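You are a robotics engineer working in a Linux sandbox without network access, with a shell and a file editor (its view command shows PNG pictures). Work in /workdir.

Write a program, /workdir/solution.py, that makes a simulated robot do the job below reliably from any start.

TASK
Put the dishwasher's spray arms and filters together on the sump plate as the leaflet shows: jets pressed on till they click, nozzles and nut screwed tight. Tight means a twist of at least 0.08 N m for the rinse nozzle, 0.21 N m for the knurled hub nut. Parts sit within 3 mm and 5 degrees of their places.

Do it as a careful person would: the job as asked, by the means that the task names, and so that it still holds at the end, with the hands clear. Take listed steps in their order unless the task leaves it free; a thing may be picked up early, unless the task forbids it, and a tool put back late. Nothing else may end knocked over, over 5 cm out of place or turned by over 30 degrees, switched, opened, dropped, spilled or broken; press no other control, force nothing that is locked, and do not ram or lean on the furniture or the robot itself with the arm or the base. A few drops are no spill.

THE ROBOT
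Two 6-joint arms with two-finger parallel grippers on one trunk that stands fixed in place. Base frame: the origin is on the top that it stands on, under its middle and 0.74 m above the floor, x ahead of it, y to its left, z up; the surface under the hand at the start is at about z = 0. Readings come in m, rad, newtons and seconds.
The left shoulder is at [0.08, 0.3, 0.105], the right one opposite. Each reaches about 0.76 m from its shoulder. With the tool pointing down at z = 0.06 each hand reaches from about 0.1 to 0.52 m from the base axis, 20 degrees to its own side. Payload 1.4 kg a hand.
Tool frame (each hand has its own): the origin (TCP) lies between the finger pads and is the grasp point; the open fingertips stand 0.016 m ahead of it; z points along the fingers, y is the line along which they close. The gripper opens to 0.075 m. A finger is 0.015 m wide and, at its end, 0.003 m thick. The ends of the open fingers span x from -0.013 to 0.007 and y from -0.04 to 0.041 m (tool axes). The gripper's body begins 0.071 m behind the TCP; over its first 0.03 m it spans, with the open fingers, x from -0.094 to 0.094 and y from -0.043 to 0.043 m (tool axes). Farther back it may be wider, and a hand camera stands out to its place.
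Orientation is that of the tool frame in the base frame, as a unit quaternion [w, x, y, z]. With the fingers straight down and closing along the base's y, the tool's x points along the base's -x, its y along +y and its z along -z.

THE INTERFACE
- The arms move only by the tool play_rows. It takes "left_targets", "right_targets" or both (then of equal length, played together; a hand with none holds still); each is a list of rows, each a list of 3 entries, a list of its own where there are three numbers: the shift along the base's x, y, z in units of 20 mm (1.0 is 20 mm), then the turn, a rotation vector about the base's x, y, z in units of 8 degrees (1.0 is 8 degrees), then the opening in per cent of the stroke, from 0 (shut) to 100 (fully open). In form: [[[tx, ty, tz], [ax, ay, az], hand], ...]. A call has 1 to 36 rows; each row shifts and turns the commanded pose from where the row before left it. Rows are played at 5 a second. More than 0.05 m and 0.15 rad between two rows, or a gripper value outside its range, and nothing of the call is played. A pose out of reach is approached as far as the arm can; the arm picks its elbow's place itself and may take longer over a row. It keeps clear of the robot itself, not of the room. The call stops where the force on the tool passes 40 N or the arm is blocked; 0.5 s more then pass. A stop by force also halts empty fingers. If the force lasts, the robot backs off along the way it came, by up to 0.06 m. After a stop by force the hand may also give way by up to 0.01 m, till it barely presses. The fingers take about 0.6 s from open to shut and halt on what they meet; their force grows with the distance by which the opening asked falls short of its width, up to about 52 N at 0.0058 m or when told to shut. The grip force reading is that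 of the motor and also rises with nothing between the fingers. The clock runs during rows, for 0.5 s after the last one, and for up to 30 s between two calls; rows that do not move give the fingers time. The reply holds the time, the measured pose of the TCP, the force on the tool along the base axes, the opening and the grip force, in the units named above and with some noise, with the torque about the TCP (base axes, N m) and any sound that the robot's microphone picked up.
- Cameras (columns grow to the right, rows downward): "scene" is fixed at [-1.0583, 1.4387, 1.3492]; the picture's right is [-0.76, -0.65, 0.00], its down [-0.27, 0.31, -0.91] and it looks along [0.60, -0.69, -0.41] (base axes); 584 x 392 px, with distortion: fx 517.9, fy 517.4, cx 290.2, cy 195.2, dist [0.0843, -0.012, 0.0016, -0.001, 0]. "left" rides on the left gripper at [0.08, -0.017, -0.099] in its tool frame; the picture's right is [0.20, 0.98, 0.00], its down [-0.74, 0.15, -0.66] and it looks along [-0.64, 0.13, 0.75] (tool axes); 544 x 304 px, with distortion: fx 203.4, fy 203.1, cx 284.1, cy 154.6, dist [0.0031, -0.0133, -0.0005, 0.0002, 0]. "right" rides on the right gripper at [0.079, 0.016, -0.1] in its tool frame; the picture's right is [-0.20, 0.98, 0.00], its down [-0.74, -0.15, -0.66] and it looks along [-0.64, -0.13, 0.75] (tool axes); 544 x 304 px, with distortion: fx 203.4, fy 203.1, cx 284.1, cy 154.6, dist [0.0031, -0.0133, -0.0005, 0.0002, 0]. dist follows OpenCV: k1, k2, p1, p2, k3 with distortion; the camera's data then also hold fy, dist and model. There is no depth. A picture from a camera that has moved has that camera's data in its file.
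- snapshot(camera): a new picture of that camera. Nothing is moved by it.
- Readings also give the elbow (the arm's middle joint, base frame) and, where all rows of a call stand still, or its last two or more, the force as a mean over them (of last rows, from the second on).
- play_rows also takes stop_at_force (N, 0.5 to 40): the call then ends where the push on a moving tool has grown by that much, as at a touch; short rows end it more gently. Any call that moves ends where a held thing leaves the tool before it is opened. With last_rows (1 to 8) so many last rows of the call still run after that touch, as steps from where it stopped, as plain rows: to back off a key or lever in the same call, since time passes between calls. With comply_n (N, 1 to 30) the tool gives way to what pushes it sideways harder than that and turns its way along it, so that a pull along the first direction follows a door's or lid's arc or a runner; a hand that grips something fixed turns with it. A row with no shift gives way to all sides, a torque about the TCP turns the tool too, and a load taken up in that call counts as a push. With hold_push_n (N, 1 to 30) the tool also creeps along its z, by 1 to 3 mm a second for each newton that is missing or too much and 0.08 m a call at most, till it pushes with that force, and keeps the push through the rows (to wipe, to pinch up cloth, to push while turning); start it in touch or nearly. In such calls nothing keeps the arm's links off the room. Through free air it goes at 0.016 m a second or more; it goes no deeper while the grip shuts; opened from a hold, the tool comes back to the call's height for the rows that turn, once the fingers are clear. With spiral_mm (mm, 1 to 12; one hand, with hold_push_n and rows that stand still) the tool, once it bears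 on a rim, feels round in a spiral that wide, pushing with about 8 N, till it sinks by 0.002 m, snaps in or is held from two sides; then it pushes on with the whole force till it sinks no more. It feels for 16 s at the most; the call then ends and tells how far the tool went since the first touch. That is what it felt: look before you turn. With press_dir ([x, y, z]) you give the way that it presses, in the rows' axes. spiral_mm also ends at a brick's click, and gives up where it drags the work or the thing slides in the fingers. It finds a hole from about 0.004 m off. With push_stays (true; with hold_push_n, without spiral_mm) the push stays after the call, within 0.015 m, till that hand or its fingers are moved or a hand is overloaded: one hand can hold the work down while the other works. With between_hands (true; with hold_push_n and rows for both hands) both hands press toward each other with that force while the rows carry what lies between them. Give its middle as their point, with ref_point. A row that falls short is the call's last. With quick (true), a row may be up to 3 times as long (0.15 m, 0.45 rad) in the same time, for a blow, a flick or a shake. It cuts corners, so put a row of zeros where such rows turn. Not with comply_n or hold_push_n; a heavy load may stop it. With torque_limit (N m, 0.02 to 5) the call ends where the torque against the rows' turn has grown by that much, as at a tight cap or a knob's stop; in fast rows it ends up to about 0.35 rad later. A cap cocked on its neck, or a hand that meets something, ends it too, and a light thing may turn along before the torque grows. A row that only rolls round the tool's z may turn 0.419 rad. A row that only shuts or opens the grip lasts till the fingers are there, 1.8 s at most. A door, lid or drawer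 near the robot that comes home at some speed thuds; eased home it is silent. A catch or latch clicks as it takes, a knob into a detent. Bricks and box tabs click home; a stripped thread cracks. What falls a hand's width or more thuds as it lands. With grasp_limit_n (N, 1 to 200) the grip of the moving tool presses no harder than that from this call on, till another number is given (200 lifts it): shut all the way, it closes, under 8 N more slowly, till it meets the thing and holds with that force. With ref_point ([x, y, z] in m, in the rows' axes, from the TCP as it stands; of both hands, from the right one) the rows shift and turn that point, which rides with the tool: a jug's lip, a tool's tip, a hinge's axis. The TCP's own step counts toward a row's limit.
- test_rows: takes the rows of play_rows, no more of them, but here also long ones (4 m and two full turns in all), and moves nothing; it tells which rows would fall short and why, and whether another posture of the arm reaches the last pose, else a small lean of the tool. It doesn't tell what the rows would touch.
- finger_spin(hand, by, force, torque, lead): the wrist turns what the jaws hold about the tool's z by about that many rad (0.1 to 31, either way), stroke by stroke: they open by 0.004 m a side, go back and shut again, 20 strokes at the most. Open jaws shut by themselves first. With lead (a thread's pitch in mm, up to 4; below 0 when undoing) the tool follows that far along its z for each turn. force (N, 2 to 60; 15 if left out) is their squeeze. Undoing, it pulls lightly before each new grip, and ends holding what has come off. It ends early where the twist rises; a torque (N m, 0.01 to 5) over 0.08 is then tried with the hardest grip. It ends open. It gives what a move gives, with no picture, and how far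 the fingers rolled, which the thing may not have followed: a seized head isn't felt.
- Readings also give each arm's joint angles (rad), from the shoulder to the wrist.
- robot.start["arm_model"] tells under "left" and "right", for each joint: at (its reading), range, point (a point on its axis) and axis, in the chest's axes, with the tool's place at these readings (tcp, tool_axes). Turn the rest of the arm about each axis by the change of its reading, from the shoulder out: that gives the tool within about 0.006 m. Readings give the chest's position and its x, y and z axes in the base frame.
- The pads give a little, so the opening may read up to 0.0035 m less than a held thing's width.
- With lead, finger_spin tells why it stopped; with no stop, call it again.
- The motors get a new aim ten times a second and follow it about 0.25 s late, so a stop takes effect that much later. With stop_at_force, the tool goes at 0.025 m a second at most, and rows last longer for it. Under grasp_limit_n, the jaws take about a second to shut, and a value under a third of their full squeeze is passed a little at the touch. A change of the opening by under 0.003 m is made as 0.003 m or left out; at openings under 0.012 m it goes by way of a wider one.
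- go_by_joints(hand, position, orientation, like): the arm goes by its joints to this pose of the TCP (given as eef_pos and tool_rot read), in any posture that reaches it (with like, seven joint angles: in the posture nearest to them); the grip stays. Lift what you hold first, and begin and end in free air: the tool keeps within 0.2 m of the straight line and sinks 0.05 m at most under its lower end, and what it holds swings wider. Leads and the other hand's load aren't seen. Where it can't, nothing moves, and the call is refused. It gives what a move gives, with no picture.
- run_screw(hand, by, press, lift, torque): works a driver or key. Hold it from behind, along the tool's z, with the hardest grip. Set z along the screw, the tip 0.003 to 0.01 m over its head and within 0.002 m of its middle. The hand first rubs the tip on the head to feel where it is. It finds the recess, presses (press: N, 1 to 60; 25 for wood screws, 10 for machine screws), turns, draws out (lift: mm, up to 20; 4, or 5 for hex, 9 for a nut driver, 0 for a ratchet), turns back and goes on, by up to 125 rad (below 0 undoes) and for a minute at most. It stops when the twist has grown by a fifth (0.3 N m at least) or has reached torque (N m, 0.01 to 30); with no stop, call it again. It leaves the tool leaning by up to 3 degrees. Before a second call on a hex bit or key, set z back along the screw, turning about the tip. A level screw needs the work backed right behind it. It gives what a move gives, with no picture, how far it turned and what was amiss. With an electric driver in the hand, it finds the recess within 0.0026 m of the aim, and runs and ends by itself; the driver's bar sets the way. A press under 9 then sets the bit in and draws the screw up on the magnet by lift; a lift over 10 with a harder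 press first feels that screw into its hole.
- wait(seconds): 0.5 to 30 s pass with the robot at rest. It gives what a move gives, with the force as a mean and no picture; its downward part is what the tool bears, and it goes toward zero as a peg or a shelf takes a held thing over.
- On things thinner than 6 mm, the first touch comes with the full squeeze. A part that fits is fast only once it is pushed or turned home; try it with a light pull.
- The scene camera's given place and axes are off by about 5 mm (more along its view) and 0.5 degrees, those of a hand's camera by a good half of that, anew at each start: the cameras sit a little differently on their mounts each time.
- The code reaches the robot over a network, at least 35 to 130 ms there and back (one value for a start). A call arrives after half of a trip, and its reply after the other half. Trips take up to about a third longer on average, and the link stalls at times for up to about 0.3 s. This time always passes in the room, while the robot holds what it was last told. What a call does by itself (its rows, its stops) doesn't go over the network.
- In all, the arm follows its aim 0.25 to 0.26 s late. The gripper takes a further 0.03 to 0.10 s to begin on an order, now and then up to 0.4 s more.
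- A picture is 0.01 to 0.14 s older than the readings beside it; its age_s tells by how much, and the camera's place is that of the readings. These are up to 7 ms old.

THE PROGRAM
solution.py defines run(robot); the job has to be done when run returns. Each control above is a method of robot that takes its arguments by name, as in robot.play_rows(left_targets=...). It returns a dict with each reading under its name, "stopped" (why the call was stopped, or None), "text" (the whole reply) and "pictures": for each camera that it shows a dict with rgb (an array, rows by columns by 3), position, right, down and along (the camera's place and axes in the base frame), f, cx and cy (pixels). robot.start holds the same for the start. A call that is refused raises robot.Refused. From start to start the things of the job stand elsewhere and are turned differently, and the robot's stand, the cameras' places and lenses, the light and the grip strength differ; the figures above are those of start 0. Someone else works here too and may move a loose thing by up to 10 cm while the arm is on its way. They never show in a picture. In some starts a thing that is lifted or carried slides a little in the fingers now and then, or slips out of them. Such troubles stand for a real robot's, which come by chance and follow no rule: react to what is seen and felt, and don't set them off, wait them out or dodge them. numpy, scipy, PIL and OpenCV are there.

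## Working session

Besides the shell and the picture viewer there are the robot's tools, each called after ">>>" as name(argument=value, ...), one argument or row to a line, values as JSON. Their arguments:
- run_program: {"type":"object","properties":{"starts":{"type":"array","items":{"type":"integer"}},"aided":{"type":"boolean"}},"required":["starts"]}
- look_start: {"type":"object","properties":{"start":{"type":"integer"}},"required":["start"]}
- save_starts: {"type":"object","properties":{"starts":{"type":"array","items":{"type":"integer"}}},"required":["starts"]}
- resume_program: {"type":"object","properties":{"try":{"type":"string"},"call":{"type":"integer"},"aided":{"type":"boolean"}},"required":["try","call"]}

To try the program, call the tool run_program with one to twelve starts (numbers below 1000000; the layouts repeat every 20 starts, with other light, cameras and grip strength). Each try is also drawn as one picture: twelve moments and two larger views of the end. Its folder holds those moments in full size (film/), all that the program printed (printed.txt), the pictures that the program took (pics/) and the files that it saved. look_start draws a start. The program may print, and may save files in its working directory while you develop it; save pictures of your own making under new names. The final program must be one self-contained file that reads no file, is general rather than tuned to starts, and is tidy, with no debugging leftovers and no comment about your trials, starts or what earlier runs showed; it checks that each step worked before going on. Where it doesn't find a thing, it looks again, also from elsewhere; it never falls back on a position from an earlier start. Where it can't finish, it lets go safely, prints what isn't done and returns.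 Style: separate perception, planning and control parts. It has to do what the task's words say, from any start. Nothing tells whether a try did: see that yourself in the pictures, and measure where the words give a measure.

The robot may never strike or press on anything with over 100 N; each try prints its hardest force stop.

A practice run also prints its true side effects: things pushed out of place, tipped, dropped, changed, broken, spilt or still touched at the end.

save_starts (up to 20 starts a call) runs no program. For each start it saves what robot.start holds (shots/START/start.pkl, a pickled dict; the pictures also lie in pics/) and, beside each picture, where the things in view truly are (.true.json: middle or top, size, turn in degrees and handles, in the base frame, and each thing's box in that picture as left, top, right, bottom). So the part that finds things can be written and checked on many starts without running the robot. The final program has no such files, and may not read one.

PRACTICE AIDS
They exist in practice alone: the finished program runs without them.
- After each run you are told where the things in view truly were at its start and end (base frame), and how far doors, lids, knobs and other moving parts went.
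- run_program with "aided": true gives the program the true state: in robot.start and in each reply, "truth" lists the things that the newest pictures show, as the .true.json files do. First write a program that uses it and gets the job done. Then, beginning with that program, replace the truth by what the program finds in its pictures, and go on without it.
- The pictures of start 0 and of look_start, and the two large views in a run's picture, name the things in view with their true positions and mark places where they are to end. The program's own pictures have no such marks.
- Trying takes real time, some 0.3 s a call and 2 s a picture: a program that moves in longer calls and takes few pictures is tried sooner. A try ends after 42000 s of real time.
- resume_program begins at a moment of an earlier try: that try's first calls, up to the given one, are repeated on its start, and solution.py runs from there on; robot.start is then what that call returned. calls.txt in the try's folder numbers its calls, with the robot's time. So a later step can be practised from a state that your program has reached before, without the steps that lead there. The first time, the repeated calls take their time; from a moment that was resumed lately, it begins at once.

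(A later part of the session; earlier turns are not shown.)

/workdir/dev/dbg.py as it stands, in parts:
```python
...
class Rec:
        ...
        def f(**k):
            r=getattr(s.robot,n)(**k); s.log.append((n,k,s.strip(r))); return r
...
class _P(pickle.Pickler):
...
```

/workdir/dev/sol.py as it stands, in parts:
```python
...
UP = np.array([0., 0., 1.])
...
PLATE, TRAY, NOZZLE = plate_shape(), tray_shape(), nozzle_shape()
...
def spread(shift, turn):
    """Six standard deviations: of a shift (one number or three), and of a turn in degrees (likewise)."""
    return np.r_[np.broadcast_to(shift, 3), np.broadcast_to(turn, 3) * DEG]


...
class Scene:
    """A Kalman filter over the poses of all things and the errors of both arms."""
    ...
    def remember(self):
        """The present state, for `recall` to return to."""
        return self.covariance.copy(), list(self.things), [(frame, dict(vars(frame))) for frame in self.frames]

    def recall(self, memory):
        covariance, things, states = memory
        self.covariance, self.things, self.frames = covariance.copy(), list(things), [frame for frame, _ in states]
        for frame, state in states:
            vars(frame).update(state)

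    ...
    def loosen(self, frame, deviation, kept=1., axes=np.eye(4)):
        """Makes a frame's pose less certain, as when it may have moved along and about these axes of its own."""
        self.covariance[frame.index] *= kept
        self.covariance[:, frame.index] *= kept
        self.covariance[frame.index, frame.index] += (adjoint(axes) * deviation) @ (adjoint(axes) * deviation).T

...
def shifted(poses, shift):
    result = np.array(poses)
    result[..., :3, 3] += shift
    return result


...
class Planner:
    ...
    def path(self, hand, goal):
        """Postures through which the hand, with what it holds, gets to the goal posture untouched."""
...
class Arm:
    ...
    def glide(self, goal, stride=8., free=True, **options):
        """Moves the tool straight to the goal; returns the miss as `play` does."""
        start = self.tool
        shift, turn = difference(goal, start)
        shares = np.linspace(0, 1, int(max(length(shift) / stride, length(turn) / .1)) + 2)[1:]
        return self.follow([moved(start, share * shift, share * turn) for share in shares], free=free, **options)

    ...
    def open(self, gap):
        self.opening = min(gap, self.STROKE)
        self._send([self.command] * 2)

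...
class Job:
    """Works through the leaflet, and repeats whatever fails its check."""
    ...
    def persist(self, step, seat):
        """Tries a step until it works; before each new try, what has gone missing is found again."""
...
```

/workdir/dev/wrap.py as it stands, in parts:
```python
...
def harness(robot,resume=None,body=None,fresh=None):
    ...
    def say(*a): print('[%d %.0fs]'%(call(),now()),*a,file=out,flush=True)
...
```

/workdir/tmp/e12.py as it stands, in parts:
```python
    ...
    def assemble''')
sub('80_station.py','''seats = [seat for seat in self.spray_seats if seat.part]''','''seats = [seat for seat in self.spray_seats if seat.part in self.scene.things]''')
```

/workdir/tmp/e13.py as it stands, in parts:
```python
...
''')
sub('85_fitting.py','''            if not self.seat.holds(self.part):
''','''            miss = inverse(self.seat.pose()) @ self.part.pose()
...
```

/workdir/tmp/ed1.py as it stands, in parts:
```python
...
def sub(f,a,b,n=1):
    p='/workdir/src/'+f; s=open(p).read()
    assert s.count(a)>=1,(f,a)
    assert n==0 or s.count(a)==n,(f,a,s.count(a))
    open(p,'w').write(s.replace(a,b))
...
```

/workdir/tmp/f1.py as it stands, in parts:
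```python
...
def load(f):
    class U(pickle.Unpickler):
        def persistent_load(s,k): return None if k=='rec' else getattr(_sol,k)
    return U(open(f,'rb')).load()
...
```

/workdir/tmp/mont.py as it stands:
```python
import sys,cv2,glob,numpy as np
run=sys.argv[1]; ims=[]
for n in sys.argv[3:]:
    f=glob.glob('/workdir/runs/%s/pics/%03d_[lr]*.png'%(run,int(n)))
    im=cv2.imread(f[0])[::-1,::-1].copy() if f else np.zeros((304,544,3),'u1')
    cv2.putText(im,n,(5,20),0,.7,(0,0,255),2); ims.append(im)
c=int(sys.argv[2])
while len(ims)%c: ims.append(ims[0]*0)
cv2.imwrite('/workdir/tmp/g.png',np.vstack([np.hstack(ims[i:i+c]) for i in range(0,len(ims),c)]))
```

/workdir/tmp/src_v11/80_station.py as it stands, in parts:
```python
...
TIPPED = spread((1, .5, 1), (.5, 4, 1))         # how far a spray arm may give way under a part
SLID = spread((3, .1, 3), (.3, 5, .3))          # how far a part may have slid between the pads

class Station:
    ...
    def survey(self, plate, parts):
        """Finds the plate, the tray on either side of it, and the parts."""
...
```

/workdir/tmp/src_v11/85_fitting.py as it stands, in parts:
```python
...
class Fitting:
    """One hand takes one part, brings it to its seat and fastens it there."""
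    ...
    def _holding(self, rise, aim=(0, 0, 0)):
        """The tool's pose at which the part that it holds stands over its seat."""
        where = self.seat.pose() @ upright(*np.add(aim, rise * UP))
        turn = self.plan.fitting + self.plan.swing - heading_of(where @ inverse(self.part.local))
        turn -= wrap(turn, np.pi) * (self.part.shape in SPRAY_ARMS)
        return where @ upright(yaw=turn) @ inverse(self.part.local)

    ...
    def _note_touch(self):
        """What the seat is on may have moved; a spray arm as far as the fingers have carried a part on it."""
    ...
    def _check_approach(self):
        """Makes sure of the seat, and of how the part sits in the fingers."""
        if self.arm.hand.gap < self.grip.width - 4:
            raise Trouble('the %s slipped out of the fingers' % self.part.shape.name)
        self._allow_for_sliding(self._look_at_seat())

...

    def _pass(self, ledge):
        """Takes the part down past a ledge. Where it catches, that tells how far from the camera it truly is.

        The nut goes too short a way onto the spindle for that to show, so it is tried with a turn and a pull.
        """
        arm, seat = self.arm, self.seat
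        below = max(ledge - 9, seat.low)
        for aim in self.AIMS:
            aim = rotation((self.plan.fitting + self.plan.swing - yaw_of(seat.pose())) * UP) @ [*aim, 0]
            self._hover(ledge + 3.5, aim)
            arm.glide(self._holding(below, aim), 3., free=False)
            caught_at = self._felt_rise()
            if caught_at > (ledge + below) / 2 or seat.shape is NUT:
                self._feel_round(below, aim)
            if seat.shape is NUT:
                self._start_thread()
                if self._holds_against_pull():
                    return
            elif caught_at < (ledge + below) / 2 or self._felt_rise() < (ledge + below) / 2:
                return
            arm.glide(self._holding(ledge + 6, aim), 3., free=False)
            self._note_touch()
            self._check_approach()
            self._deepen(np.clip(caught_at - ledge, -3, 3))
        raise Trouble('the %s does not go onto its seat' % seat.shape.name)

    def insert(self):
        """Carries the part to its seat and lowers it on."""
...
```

View /workdir/tmp/g1.png

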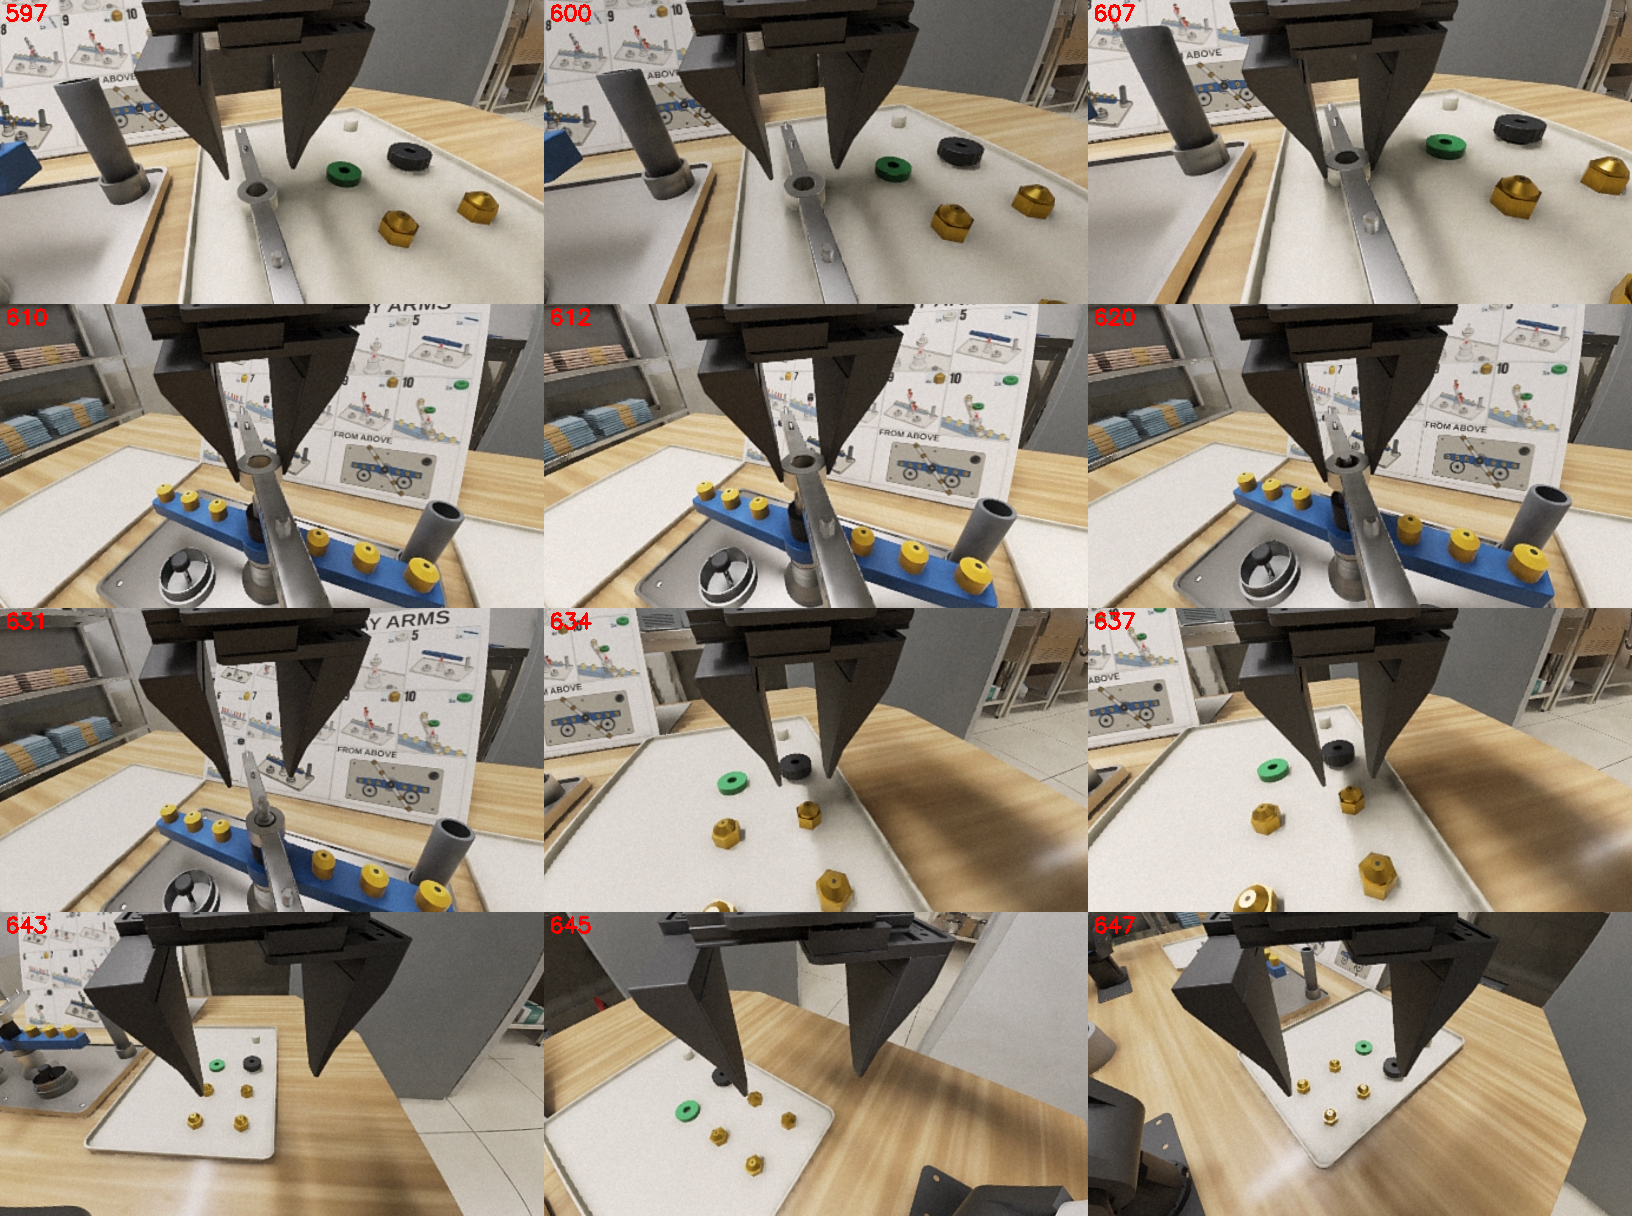

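View /workdir/tmp/g.png

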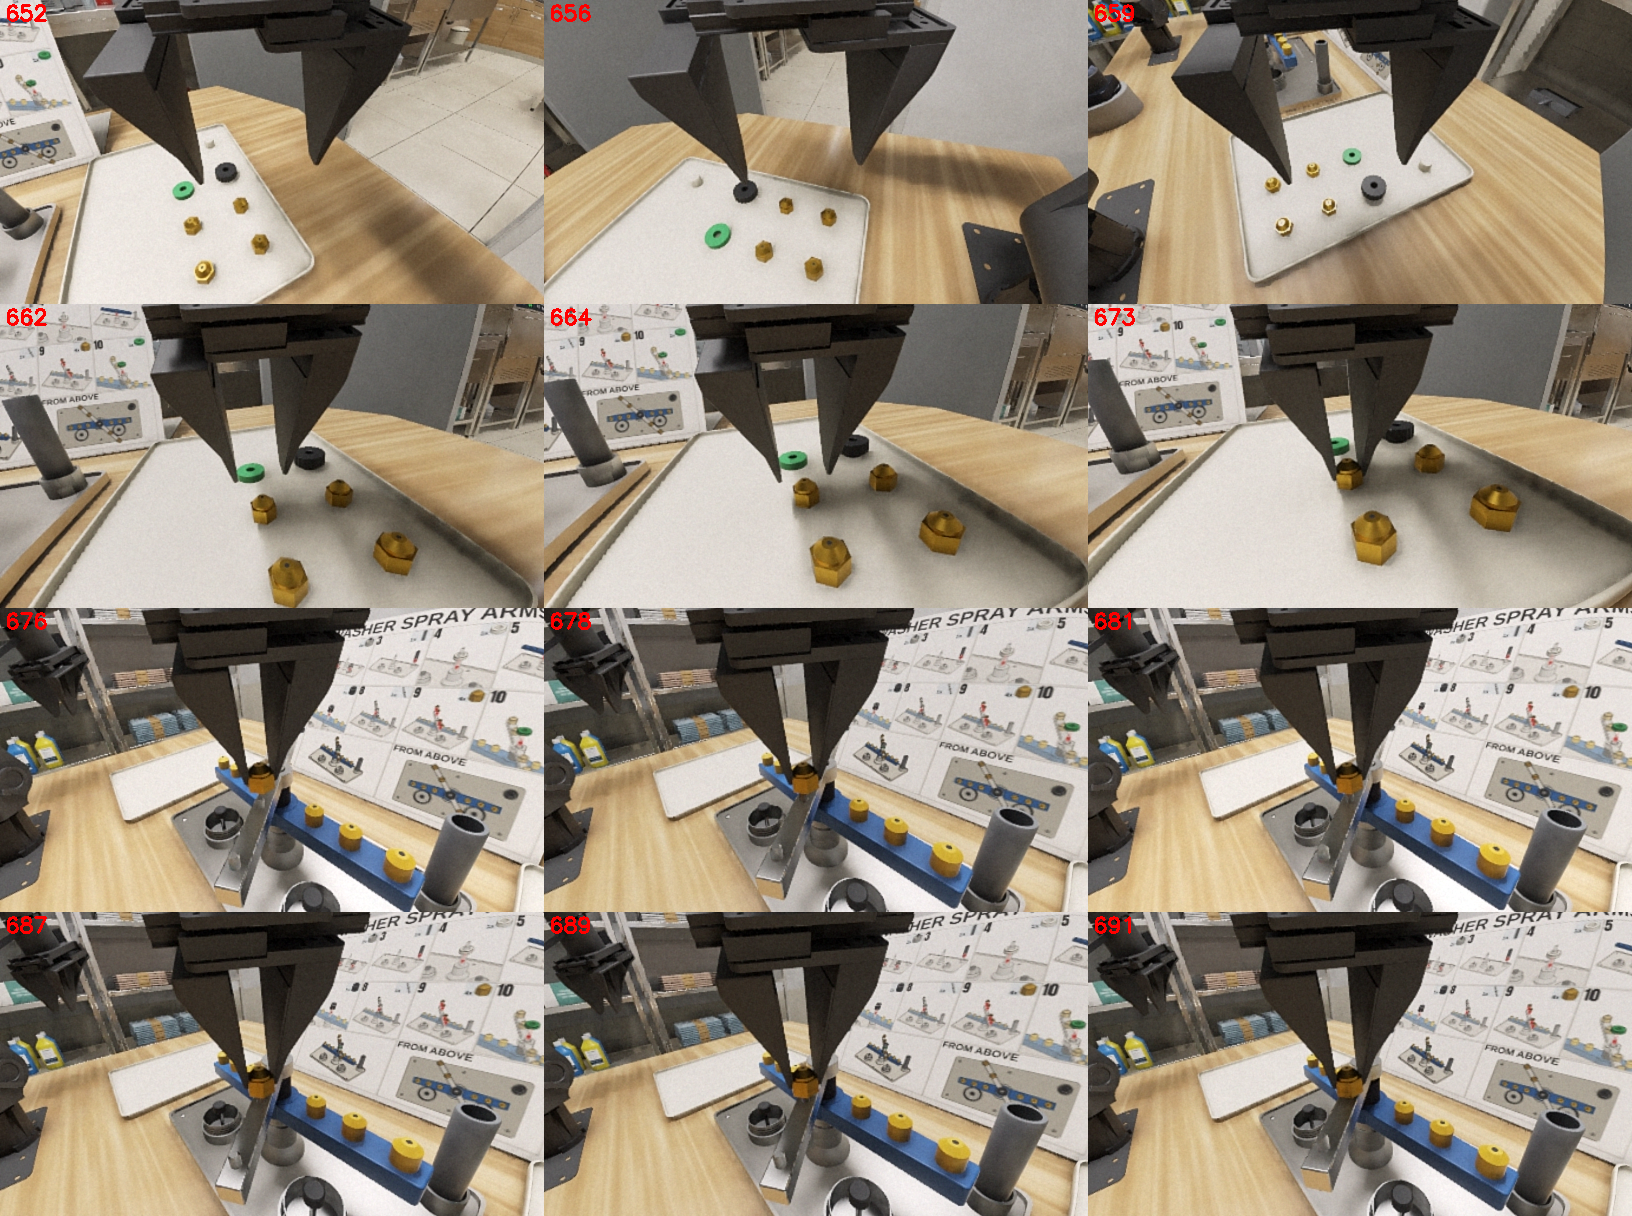

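```bash
cd /workdir/tmp; python3 mont.py 056_start186 3 691 695 697 705 707 711 713 716 718 722 724 733; sed -n 664,704p ../runs/056_start186/calls.txt | tr '\n' ';'; ls ../runs/056_start186; cat ../src/70_control.py
```

```text
664 992.5 s snapshot;665 996.4 s play_rows;666 996.5 s snapshot;667 1010.0 s play_rows;668 1011.1 s play_rows;669 1019.1 s play_rows;670 1019.1 s snapshot;671 1020.7 s play_rows;672 1020.8 s snapshot;673 1022.1 s play_rows;674 1023.1 s play_rows;675 1024.0 s play_rows;676 1025.4 s play_rows;677 1026.3 s play_rows;678 1027.3 s play_rows;679 1028.2 s play_rows;680 1029.6 s play_rows;681 1029.7 s snapshot;682 1031.5 s play_rows;683 1036.2 s play_rows;684 1036.3 s snapshot;685 1038.7 s play_rows;686 1039.7 s play_rows;687 1039.7 s snapshot;688 1044.8 s play_rows;689 1044.8 s snapshot;690 1047.9 s play_rows;691 1048.8 s play_rows;692 1050.0 s play_rows;693 1051.4 s play_rows;694 1052.8 s play_rows;695 1055.0 s play_rows;696 1055.1 s snapshot;697 1066.0 s play_rows;698 1066.0 s snapshot;699 1067.8 s play_rows;700 1072.8 s play_rows;701 1072.8 s snapshot;702 1077.1 s play_rows;703 1077.1 s snapshot;704 1081.0 s play_rows;calls.txt
film
film.png
pics
printed.txt
solution.py


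# ======================================================================== control

class Link:
    """The robot's interface. Every reading that comes back is passed on to the scene."""

    def __init__(self, robot, scene):
        self.robot, self.scene, self.reply, self.clicks = robot, scene, None, 0
        self._take(robot.start)

    def _take(self, reply):
        self.reply = reply
        self.clicks += ('heard: snap' in reply['text']) - ('heard: pop' in reply['text'])
        for side, hand in self.scene.hands.items():
            hand.follow(hand.kinematics.read(reply, side), 1000 * reply[side + '_finger_gap'])

    def play(self, side, rows, **options):
        """Plays rows on one arm, and returns why they were cut short, if they were."""
        try:
            self._take(self.robot.play_rows(**{side + '_targets': rows}, **options))
        except self.robot.Refused as refusal:
            return 'was refused: %s' % refusal
        return self.reply['stopped']

    def picture(self, side):
        return Picture(self.robot.snapshot(camera=side)['pictures'][side])


class Snug(Trouble):
    """A turn ended early because the twist against it rose."""


class Friction:
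    """Learns how far each joint trails its command, and how far the command lies from where it is thought to."""

    def __init__(self):
        self.lags = np.array([4.5, 7, 6, 4, 4, 4]) / 1000
        self.covariance = np.diag(np.r_[spread(2, .3), np.full(6, 1.5e-3)] ** 2)

    def expect(self, posture, commands):
        """Where the joints come to rest, and which way each last slid."""
        ways = np.zeros(6)
        for command in commands:
            reached = posture.clip(command - self.lags, command + self.lags)
            ways, posture = np.where(reached == posture, ways, np.sign(reached - posture)), reached
        return posture, ways

    def doubt(self, deviation):
        self.covariance += np.diag(np.r_[deviation, np.full(6, 1.5e-4)] ** 2)

    def learn(self, jacobian, ways, miss):
        """Takes in by how much the joints missed, and returns the error of the commanded pose."""
        rows = np.hstack([np.linalg.inv(jacobian), -np.diag(ways)]) * np.abs(ways)[:, None]
        expected = rows @ self.covariance @ rows.T + np.eye(6) * 1.8e-3 ** 2
        surprise = max(1, (miss * np.abs(ways)) @ np.linalg.solve(expected, miss * np.abs(ways)) / 16)
        gain = self.covariance @ rows.T @ np.linalg.inv(expected) / surprise
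        self.covariance -= gain @ rows @ self.covariance
        change = gain @ miss
        self.lags = (self.lags + change[6:]).clip(.001, .016)
        return change[:3], change[3:6]


class Arm:
    """Moves one soft arm, leading each joint by as much as its friction holds it back."""

    STIFFNESS = np.array([80, 80, 80, 10, 10, 10]) * 1000     # in newton millimetres a radian
    STROKE = 75.

    def __init__(self, link, side):
        self.link, self.side, self.hand = link, side, link.scene.hands[side]
        self.kinematics, self.friction = self.hand.kinematics, Friction()
        self.command, self.opening = self.kinematics.tool(self.posture), self.STROKE

    @property
    def posture(self):
        return self.hand.joints.posture

    @property
    def tool(self):
        return self.hand.tool.pose()

    @property
    def empty(self):
        """Whether the fingers have shut on nothing."""
        return self.hand.gap < 6

    @property
    def twist(self):
        """The torque against turning clockwise about the upright axis, in newton metres."""
        return self.link.reply[self.side + '_torque'][2]

    def _send(self, commands, **options):
        """Plays a row, or as many as it takes, for each commanded pose."""
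        rows = []
        for command in commands:
            shift, turn = difference(command, self.command)
            count = int(max(length(shift) / 48, length(turn) / .145)) + 1
            rows += count * [[(shift / count / 20).tolist(), (turn / count / (8 * DEG)).tolist(),
                              self.opening / self.STROKE * 100]]
            self.command = command
        for first in range(0, len(rows), 36):
            stop = self.link.play(self.side, rows[first:first + 36], **options)
            if stop:
                self.command = self.kinematics.tool(self.posture)
                self.friction.doubt(spread(3, .5))
                raise (Snug if 'torque grew' in stop else Trouble)('the %s arm %s' % (self.side, stop))
        for metres, radians in re.findall(r'short by ([\d.]+) m and ([\d.]+) rad', self.link.reply['text'])[-1:]:
            shift, turn = difference(self.kinematics.tool(self.posture), self.command)
            self.command = moved(self.command, shift * (float(metres) > .001), turn * (float(radians) > .01))
            self.friction.doubt(spread(3, 1))

    def play(self, postures, free=True, **options):
        """Commands these postures, and returns how far the tool ends from where friction alone would leave it."""
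        expected, ways = self.friction.expect(self.posture, postures)
        self.friction.doubt(spread(1, .1) * np.sqrt(.02 + length(expected - self.posture)))
        self._send(list(self.kinematics.tool(np.array(postures))), **options)
        reached = self.kinematics.tool(self.posture)
        if free:
            jacobian = self.kinematics.jacobian(self.posture, reached[:3, 3])
            self.command = moved(self.command, *self.friction.learn(jacobian, ways, self.posture - expected))
        return reached[:3, 3] - self.kinematics.tool(expected)[:3, 3]

    def _led(self, posture, start):
        return posture + self.friction.lags * np.clip((posture - start) / .0015, -1, 1)

    def travel(self, postures, stride=35.):
        """Passes through the postures and eases into the last."""
        commands = [self.posture]
        for posture in postures:
            start, end = commands[-1], self._led(posture, commands[-1])
            tools = self.kinematics.tool(np.linspace(start, end, 9))
            shift = length(np.diff(tools[:, :3, 3], axis=0)).max() * 8
            turn = length(rotation_vector(tools[1:, :3, :3] @ np.swapaxes(tools[:-1, :3, :3], 1, 2))).max() * 8
            commands += list(np.linspace(start, end, int(max(shift / stride, turn / .125)) + 2)[1:])
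        last, before = commands.pop(), commands[-1]
        self.play(commands[1:] + [before + share * (last - before) for share in (.65, .92, 1)])

    def posture_for(self, goal, near):
        """The readings for a goal, or for nearly that pose if it lies just beyond a joint's limit."""
        posture, margin = self.hand.posture_for(goal, near)
        if margin < -4 * DEG:
            raise Trouble('the %s arm cannot reach far enough' % self.side)
        return posture.clip(*(self.kinematics.limits + np.array([.6, -.6]) * DEG).T)

    def follow(self, goals, force=0., free=False, **options):
        """Takes the tool through these poses, a row for each, while its pads push down with the force."""
        postures = [self.posture] + [self.posture_for(goal, self.posture) for goal in goals]
        commands = []
        for i, posture in enumerate(postures[1:]):
            true = posture + self.hand.joints.offsets
            jacobian = self.kinematics.jacobian(true, transform(self.kinematics.tool(true), PAD))
            commands.append(self._led(posture, postures[max(0, i - 2)]) - force * jacobian[2] / self.STIFFNESS)
        return self.play(commands + commands[-1:], free, **options)

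    def glide(self, goal, stride=8., free=True, **options):
        """Moves the tool straight to the goal; returns the miss as `play` does."""
        start = self.tool
        shift, turn = difference(goal, start)
        shares = np.linspace(0, 1, int(max(length(shift) / stride, length(turn) / .1)) + 2)[1:]
        return self.follow([moved(start, share * shift, share * turn) for share in shares], free=free, **options)

    def settle(self, goal, tolerance=.4, tries=6, free=True):
        """Brings the pads to within the tolerance of the goal, sideways, and about twice that in height."""
        for _ in range(tries):
            miss = transform(self.tool, PAD) - transform(goal, PAD)
            if length(miss * [1, 1, .4]) < tolerance and length(difference(goal, self.tool)[1]) < 1.5 * tolerance * DEG:
                break
            self.glide(goal, free=free)

    def open(self, gap):
        self.opening = min(gap, self.STROKE)
        self._send([self.command] * 2)

    def shut(self):
        self.opening = 0.
        self._send([self.command] * 3)

    def relax(self):
        """Stops pressing on whatever the tool touches."""
        self.play([self.posture] * 2, free=False)

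    def lift(self, height):
        """Rises straight up by the height, or by as much of it as the arm can reach."""
        goals = np.array([shifted(self.tool, share * height * UP) for share in (1, .8, .6, .4, .2)])
        margins = self.hand.posture_for(goals, np.tile(self.posture, (len(goals), 1)))[1]
        for goal in goals[margins > -2 * DEG][:1]:
            self.glide(goal, 12., free=False)
```

View /workdir/tmp/g.png

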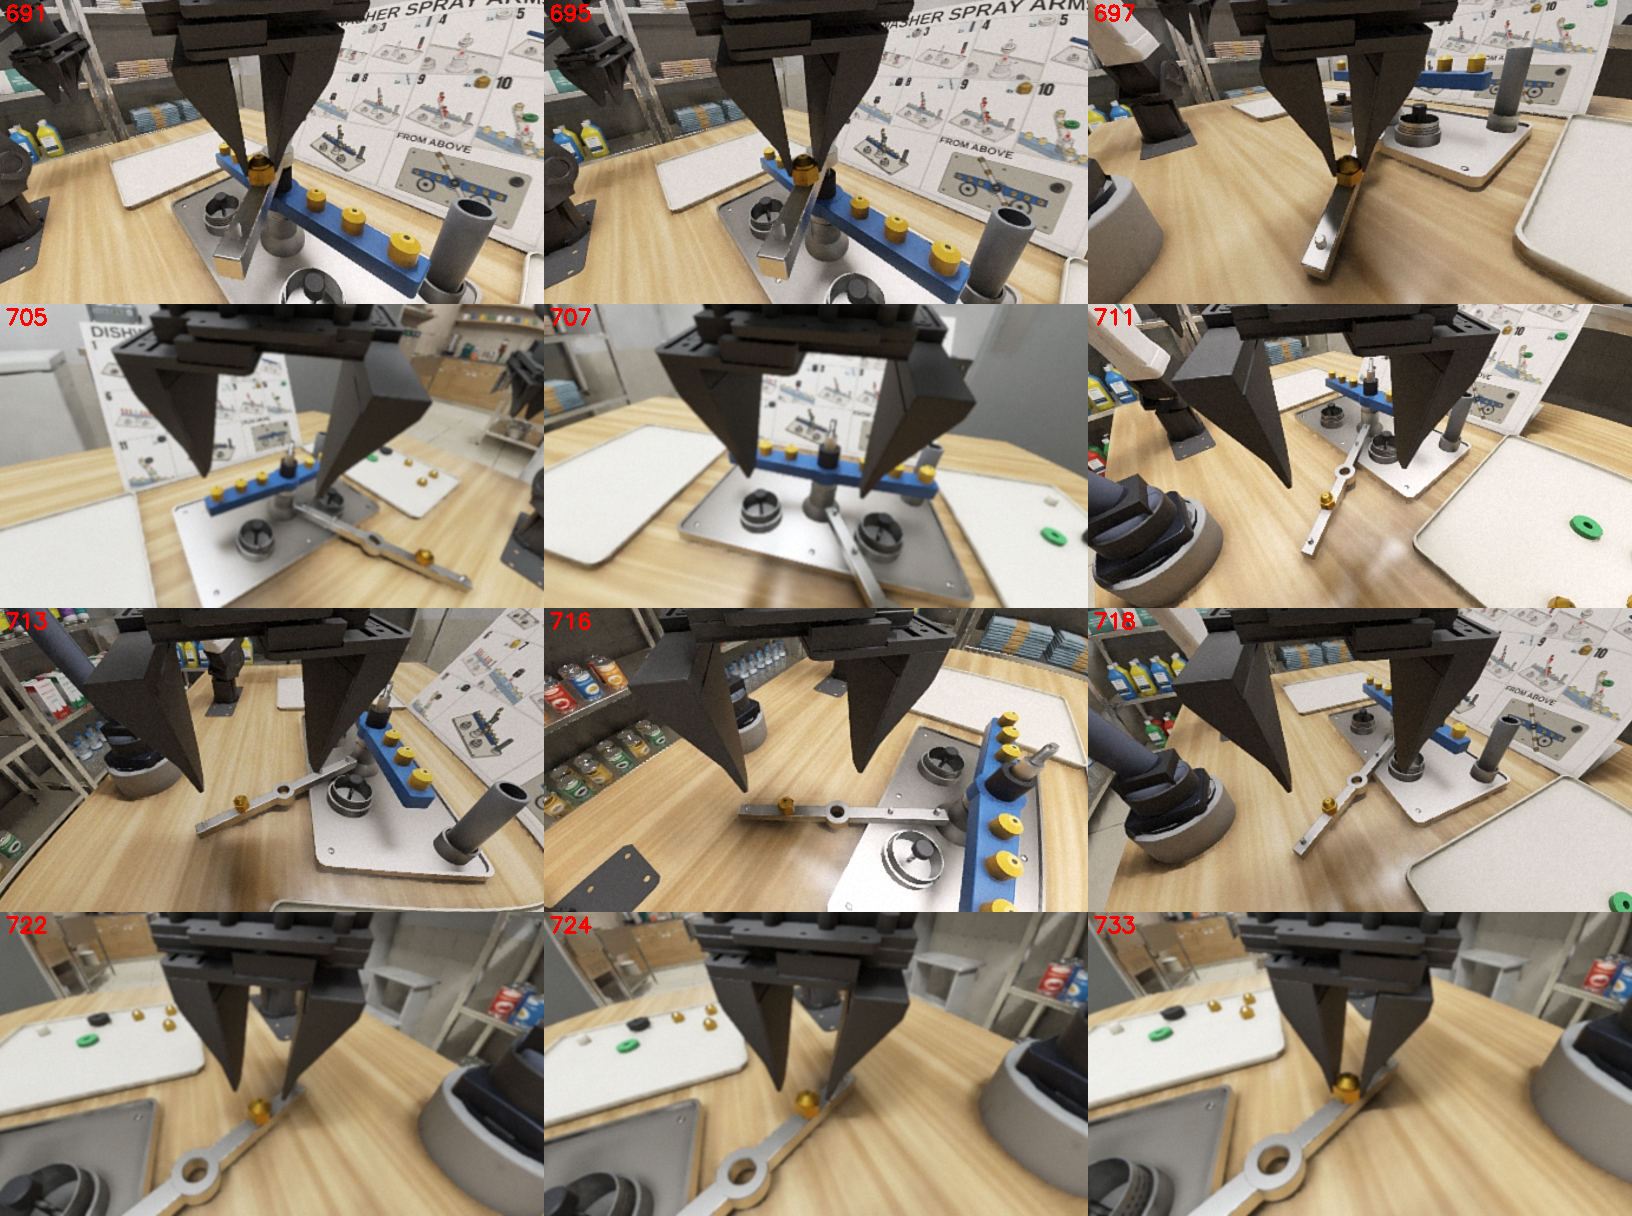

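```bash
cd /workdir/tmp; python3 - <<'EOF'
import cv2,numpy as np,json
ims=[]
for n in (676,678,681,687,689,691):
    im=cv2.imread('/workdir/runs/056_start186/pics/%d_right.png'%n)[::-1,::-1]
    im=cv2.resize(im[130:300,195:325],None,fx=4,fy=4,interpolation=cv2.INTER_CUBIC).copy(); cv2.putText(im,str(n),(5,25),0,.9,(0,0,255),2); ims.append(im)
    j=json.load(open('/workdir/runs/056_start186/pics/%d_right.json'%n)); print(n,np.round(np.array(j['position'])*1e3,1),np.round(j['along'],3))
cv2.imwrite('g.png',np.vstack([np.hstack(ims[:3]),np.hstack(ims[3:])]))
EOF
sed -n 160,230p ../src/20_shapes.py
```

```text
676 [ 222.8 -105.4  217.8] [ 0.528  0.741 -0.414]
678 [ 222.3 -105.   210.3] [ 0.526  0.746 -0.408]
681 [ 222.3 -103.9  210.9] [ 0.522  0.748 -0.41 ]
687 [ 222.2 -104.2  201.8] [ 0.525  0.746 -0.409]
689 [ 221.9 -104.   201.4] [ 0.524  0.749 -0.405]
691 [ 222.3 -104.3  209.6] [ 0.523  0.744 -0.416]
    return Shape(name, colour, [Round(.5, height - .5, radius, bore=bore)], ring_points((radius + bore) / 2, height))


def spray_arm_shape(name, colour, hub, bore, foot, height, reach, widths, studs, stud_radius, stud_top):
    """A hub with two blades, on which studs stand at the given distances from the middle."""
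    solids = [Round(foot, height, hub, bore=bore)]
    root = np.sqrt(hub ** 2 - widths[0] ** 2)
    for side in (1, -1):
        blade = side * np.array([(root, -widths[0]), (reach, -widths[1]), (reach, widths[1]), (root, widths[0])])
        solids.append(Block.prism(blade, foot, height, *(polygon_edge(blade, z, closed=False) for z in (foot, height))))
        solids += [Round(height, stud_top, stud_radius, at=(side * x, 0), shows='top sides') for x in studs]
    patch = [(side * x, 0, height / 2) for side in (1, -1) for x in np.linspace(hub + 5, reach - 8, 8)]
    return Shape(name, colour, solids, patch, np.pi)


def plate_shape():
    """The sump plate with the pipe's socket, the stepped spindle and the two seats for the filter cups."""
    outline = rounded_rectangle(84.3, 159.7, 8)
    solids = [Block.prism(outline, 0, PLATE_FLOOR, polygon_edge(outline, .4, 5), polygon_edge(outline, 10.6, 5)),
              Round(PLATE_FLOOR, 26.1, 15.8, bore=12.9, at=SOCKET),
              Round(PLATE_FLOOR, 13.1, 25.2, shows='foot sides'), Round(13.1, 23.6, 25.2, 16.8, shows='sides'),
              Round(23.6, 51.6, 16.8, shows='top sides'), Round(51.6, SPINDLE_STEP, 6.9),
              Round(SPINDLE_STEP, SPINDLE_TOP, 3.85, shows='top sides')]
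    for seat in SEATS:
        solids += [Round(PLATE_FLOOR, 20, 26.3, bore=23.5, at=seat, shows='foot sides bore'),
                   Round(0, PLATE_FLOOR + .3, 19.2, at=seat, shows='top')]
    return Shape('sump plate', 'grey', solids, rounded_rectangle(70, 145, 40) @ np.eye(2, 3) + 8 * UP, 2 * np.pi)


def tray_shape():
    outline = rounded_rectangle(145.7, 113.3, 12)
    solids = [Block.prism(outline, 0, TRAY_FLOOR - .1, polygon_edge(outline, .4, 6), polygon_edge(outline, 9.5, 6))]
    return Shape('tray', 'grey', solids, rounded_rectangle(130, 98, 60) @ np.eye(2, 3) + 4 * UP, np.pi)


def nozzle_shape():
    corners = 9.8 * np.array([(np.cos(a), np.sin(a)) for a in np.arange(6) * np.pi / 3])
    edges = [polygon_edge(corners, z, 2) for z in (.4, 11)] + [line_edge([*c, .4], [*c, 11]) for c in corners]
    solids = [Block.prism(corners, .4, 11, *edges), Round(11, 17, 8.8, 3.4, shows='top sides')]
    return Shape('rinse nozzle', 'golden', solids, ring_points(6, 8), np.pi / 3)


TRAY_FLOOR, PLATE_FLOOR, SPINDLE_STEP, SPINDLE_TOP = 4., 7., 121., 138.8
SEATS, SOCKET = ((-35.5, 72.2), (-35.5, -72.2)), (58., -132.3)
JET_STUDS, NOZZLE_STUDS = (45., 78., 111.), (58., 106.3)

PLATE, TRAY, NOZZLE = plate_shape(), tray_shape(), nozzle_shape()
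BUSH = ring_shape('bearing bush', 'white', 15.8, 7.4, 12)
SLEEVE = ring_shape('spacer sleeve', 'dark', 12.6, 7.2, 24)
COLLAR = ring_shape('top collar', 'green', 13.55, 3.9, 8)
NUT = ring_shape('knurled hub nut', 'dark', 15.25, 3.8, 16)
PIPE = Shape('overflow pipe', 'grey', [Round(.4, 92.6, 11.6, bore=8.4)], [z * UP for z in range(10, 85, 8)])
JET = Shape('wash jet', 'golden', [Round(.4, 12.7, 7.85), Round(12.7, 17, 7.85, 3.7, bore=1.5, shows='sides bore')],
            ring_points(5, 8))
CUP = Shape('filter cup', 'grey', [Round(.4, 25.8, 22.4, 21.6, bore=21, shows='top foot sides'),
                                   Round(0, 1, 21, shows=''), Round(32.3, 41, 7.7)], ring_points(16, 15))
WASH_ARM = spray_arm_shape('wash arm', 'blue', 19.8, 7.6, 1.7, 17.6, 124.4, (15.5, 10.6), JET_STUDS, 3.8, 25.3)
RINSE_ARM = spray_arm_shape('rinse arm', 'grey', 14.7, 7.9, .3, 13.7, 117.5, (6.3, 6.3), NOZZLE_STUDS, 2.3, 21.4)

FLOORS = {TRAY: TRAY_FLOOR, PLATE: PLATE_FLOOR}
SPRAY_ARMS = WASH_ARM, RINSE_ARM


def resting_tilts(shape):
    """A fallen part stands or lies on its side, or rests on a rim or its shoulders; a spray arm can lie any way."""
    others = [45, 135, 180] if shape in SPRAY_ARMS else {CUP: [30, 132], NOZZLE: [132]}.get(shape, [])
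    return np.array([0, 90] + others) * DEG


# Room that the hands keep out of. The leaflet's is given from the middle between the two trays.
SHOULDER = Shape('shoulder', None, [Round(0, 160, 66)])
```

View /workdir/tmp/g.png

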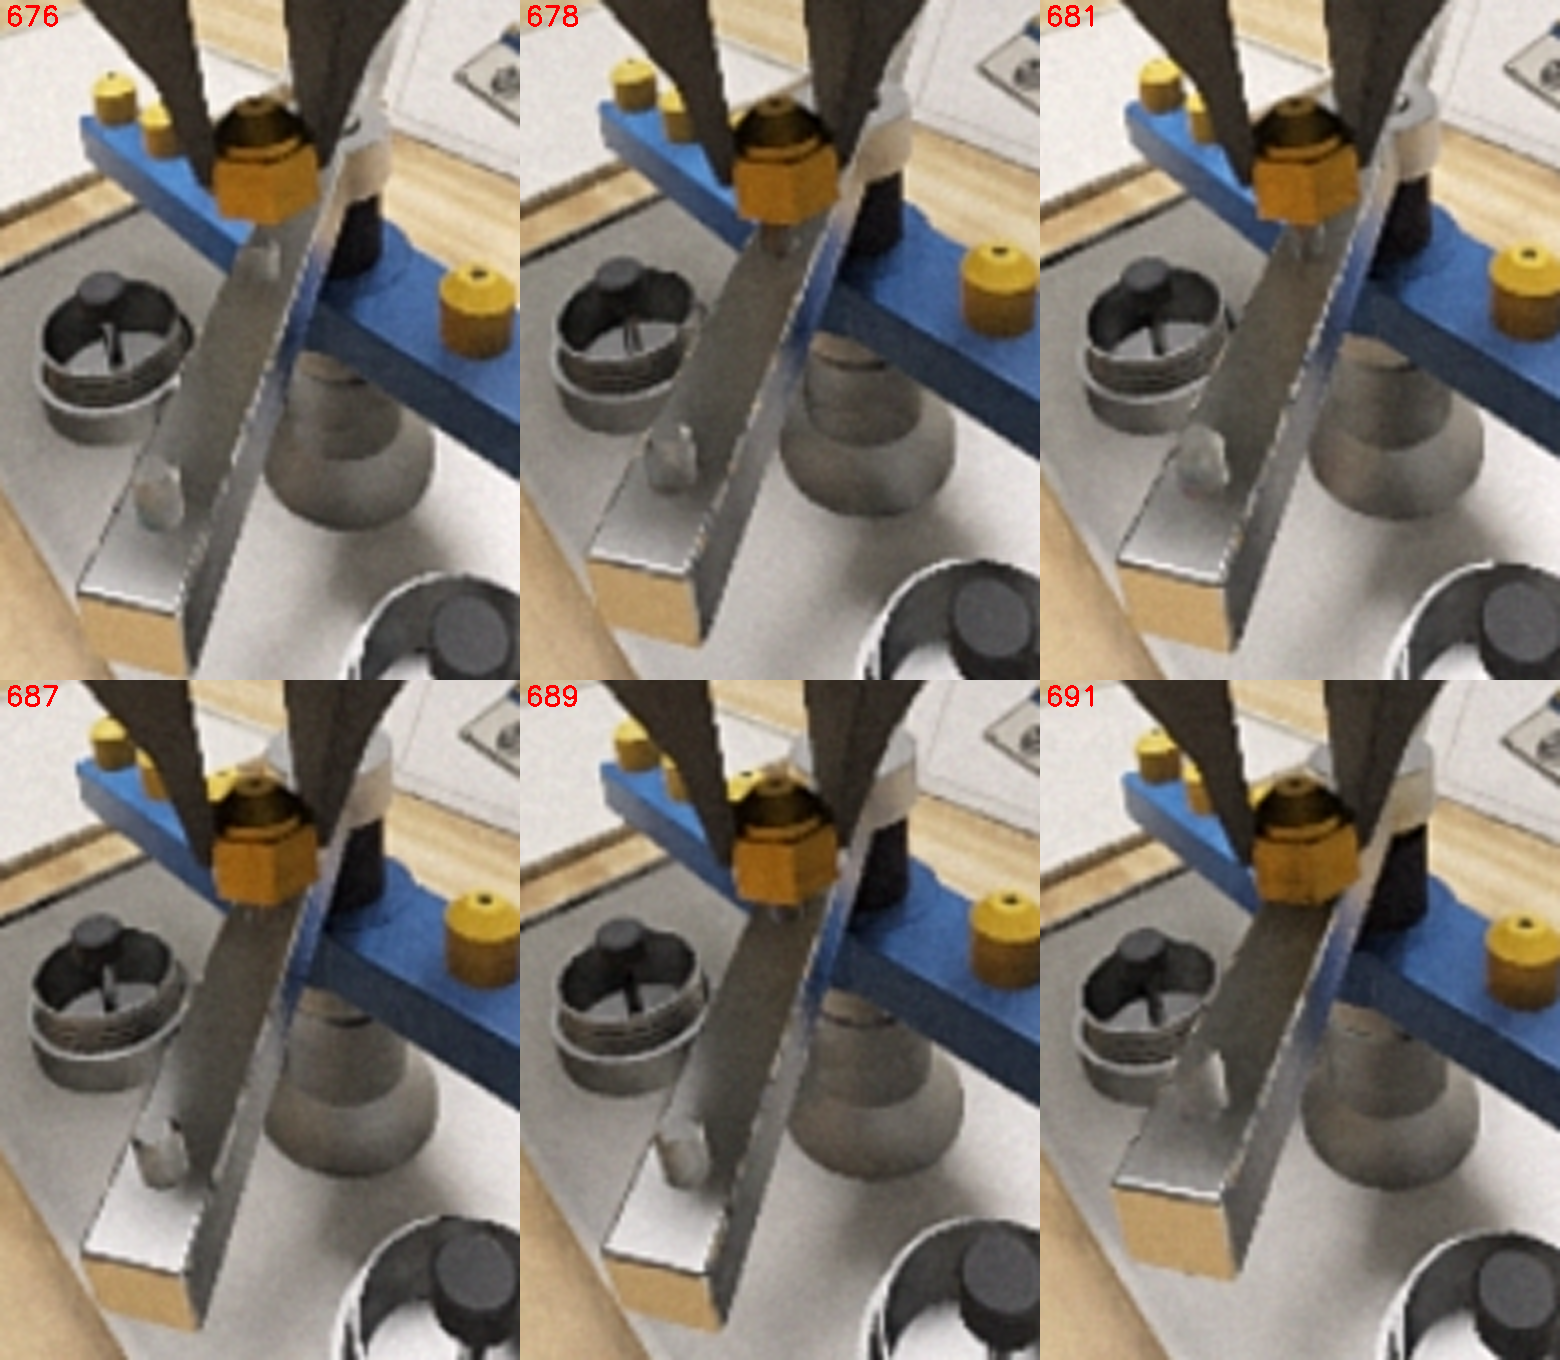

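```bash
cd /workdir/tmp; cat > e14.py <<'EOF'
from ed1 import *
sub('85_fitting.py','''    def _pass(self, ledge):''','''    def _lifts_support(self):
        """Whether the spray arm has come up with the part, as when a thread takes hold just as the push eases."""
        scene, seat, fits = self.scene, self.seat, []
        picture, before = self.station.link.picture(self.arm.side), scene.remember()
        for lifted in (False, True):
            seat.on.local = shifted(seat.on.local, lifted * (self.rise - seat.rest) * UP)
            scene.loosen(seat.on, lifted * DANGLING, axes=seat.local)
            scene.observe(picture, self.arm.hand, 3)
            fits.append(seat.on.fit)
            scene.recall(before)
        return fits[1] > fits[0]

    def _pass(self, ledge):''')
sub('85_fitting.py','''            self._note_touch()
            self._check_approach()
''','''            self._note_touch()
            if seat.shape is NOZZLE and self._lifts_support():
                arm.glide(self._holding(below, aim), 3., free=False)
                return
            self._check_approach()
''')
sub('80_station.py','''SLID = spread(''','''DANGLING = spread(1.5, (2, 4, 1))               # how far it may hang askew from a part that lifts it
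SLID = spread(''')
EOF
python3 e14.py; cd ..; python3 build.py; cat > dev/lifts.py <<'EOF'
"""dev: forced catches and forced lifts of nozzles"""
from drops import *
import dbg
def install(fasten=(13,),miss=True):
    felt,ls,pas=Fitting._felt_rise,Fitting._lifts_support,Fitting._pass
    def _pass(f,ledge):
        f.forced=0
        if f.seat.shape is NOZZLE and miss: f.AIMS=((0,2.6),)+Fitting.AIMS
        return pas(f,ledge)
    def _felt(f):
        r=felt(f)
        if f.seat.shape is NOZZLE and r<4.6 and f.forced<2: f.forced+=1; return 7.7
        return r
    def _ls(f):
        link=f.station.link; pic=link.picture(f.arm.side); n=link.robot.first+len(link.robot.log)-1
        T=[t for n_,k,r in link.robot.log[-2:] for t in r.get('truth',[]) if t['name']=='rinse arm']
        dbg._P(open('lift_%d.pkl'%n,'wb')).dump((f,pic,T[-1:] ))
        link.picture=lambda side:pic; fits=[]; ob=Scene.observe
        def observe(s,*a): ob(s,*a); fits.append('%.2f/%.2f'%(f.seat.on.fit,f.seat.on.seen))
        Scene.observe=observe
        try: r=ls(f)
        finally: del link.picture; Scene.observe=ob
        dbg.say('LIFTS',r,fits,'forced',f.forced,[(t['foot_top_z'],t['tilt']) for t in T[-1:]]); return r
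    Fitting._pass,Fitting._felt_rise,Fitting._lifts_support=_pass,_felt,_ls
    def assemble(job):
        job.station.survey(job.plate,job.parts)
        for i in (3,4,11,12,13,14,15,16):
            job.persist(job.fill,job.seats[i])
            if i in fasten: job.persist(job.fasten,job.seats[i])
    Job.assemble=assemble
EOF
cat > solution.py <<'EOF'
import sys; sys.path.insert(0,'/workdir/dev')
from lifts import *
def run(robot): install(); harness(robot)
EOF
```

```text
(no output)
```

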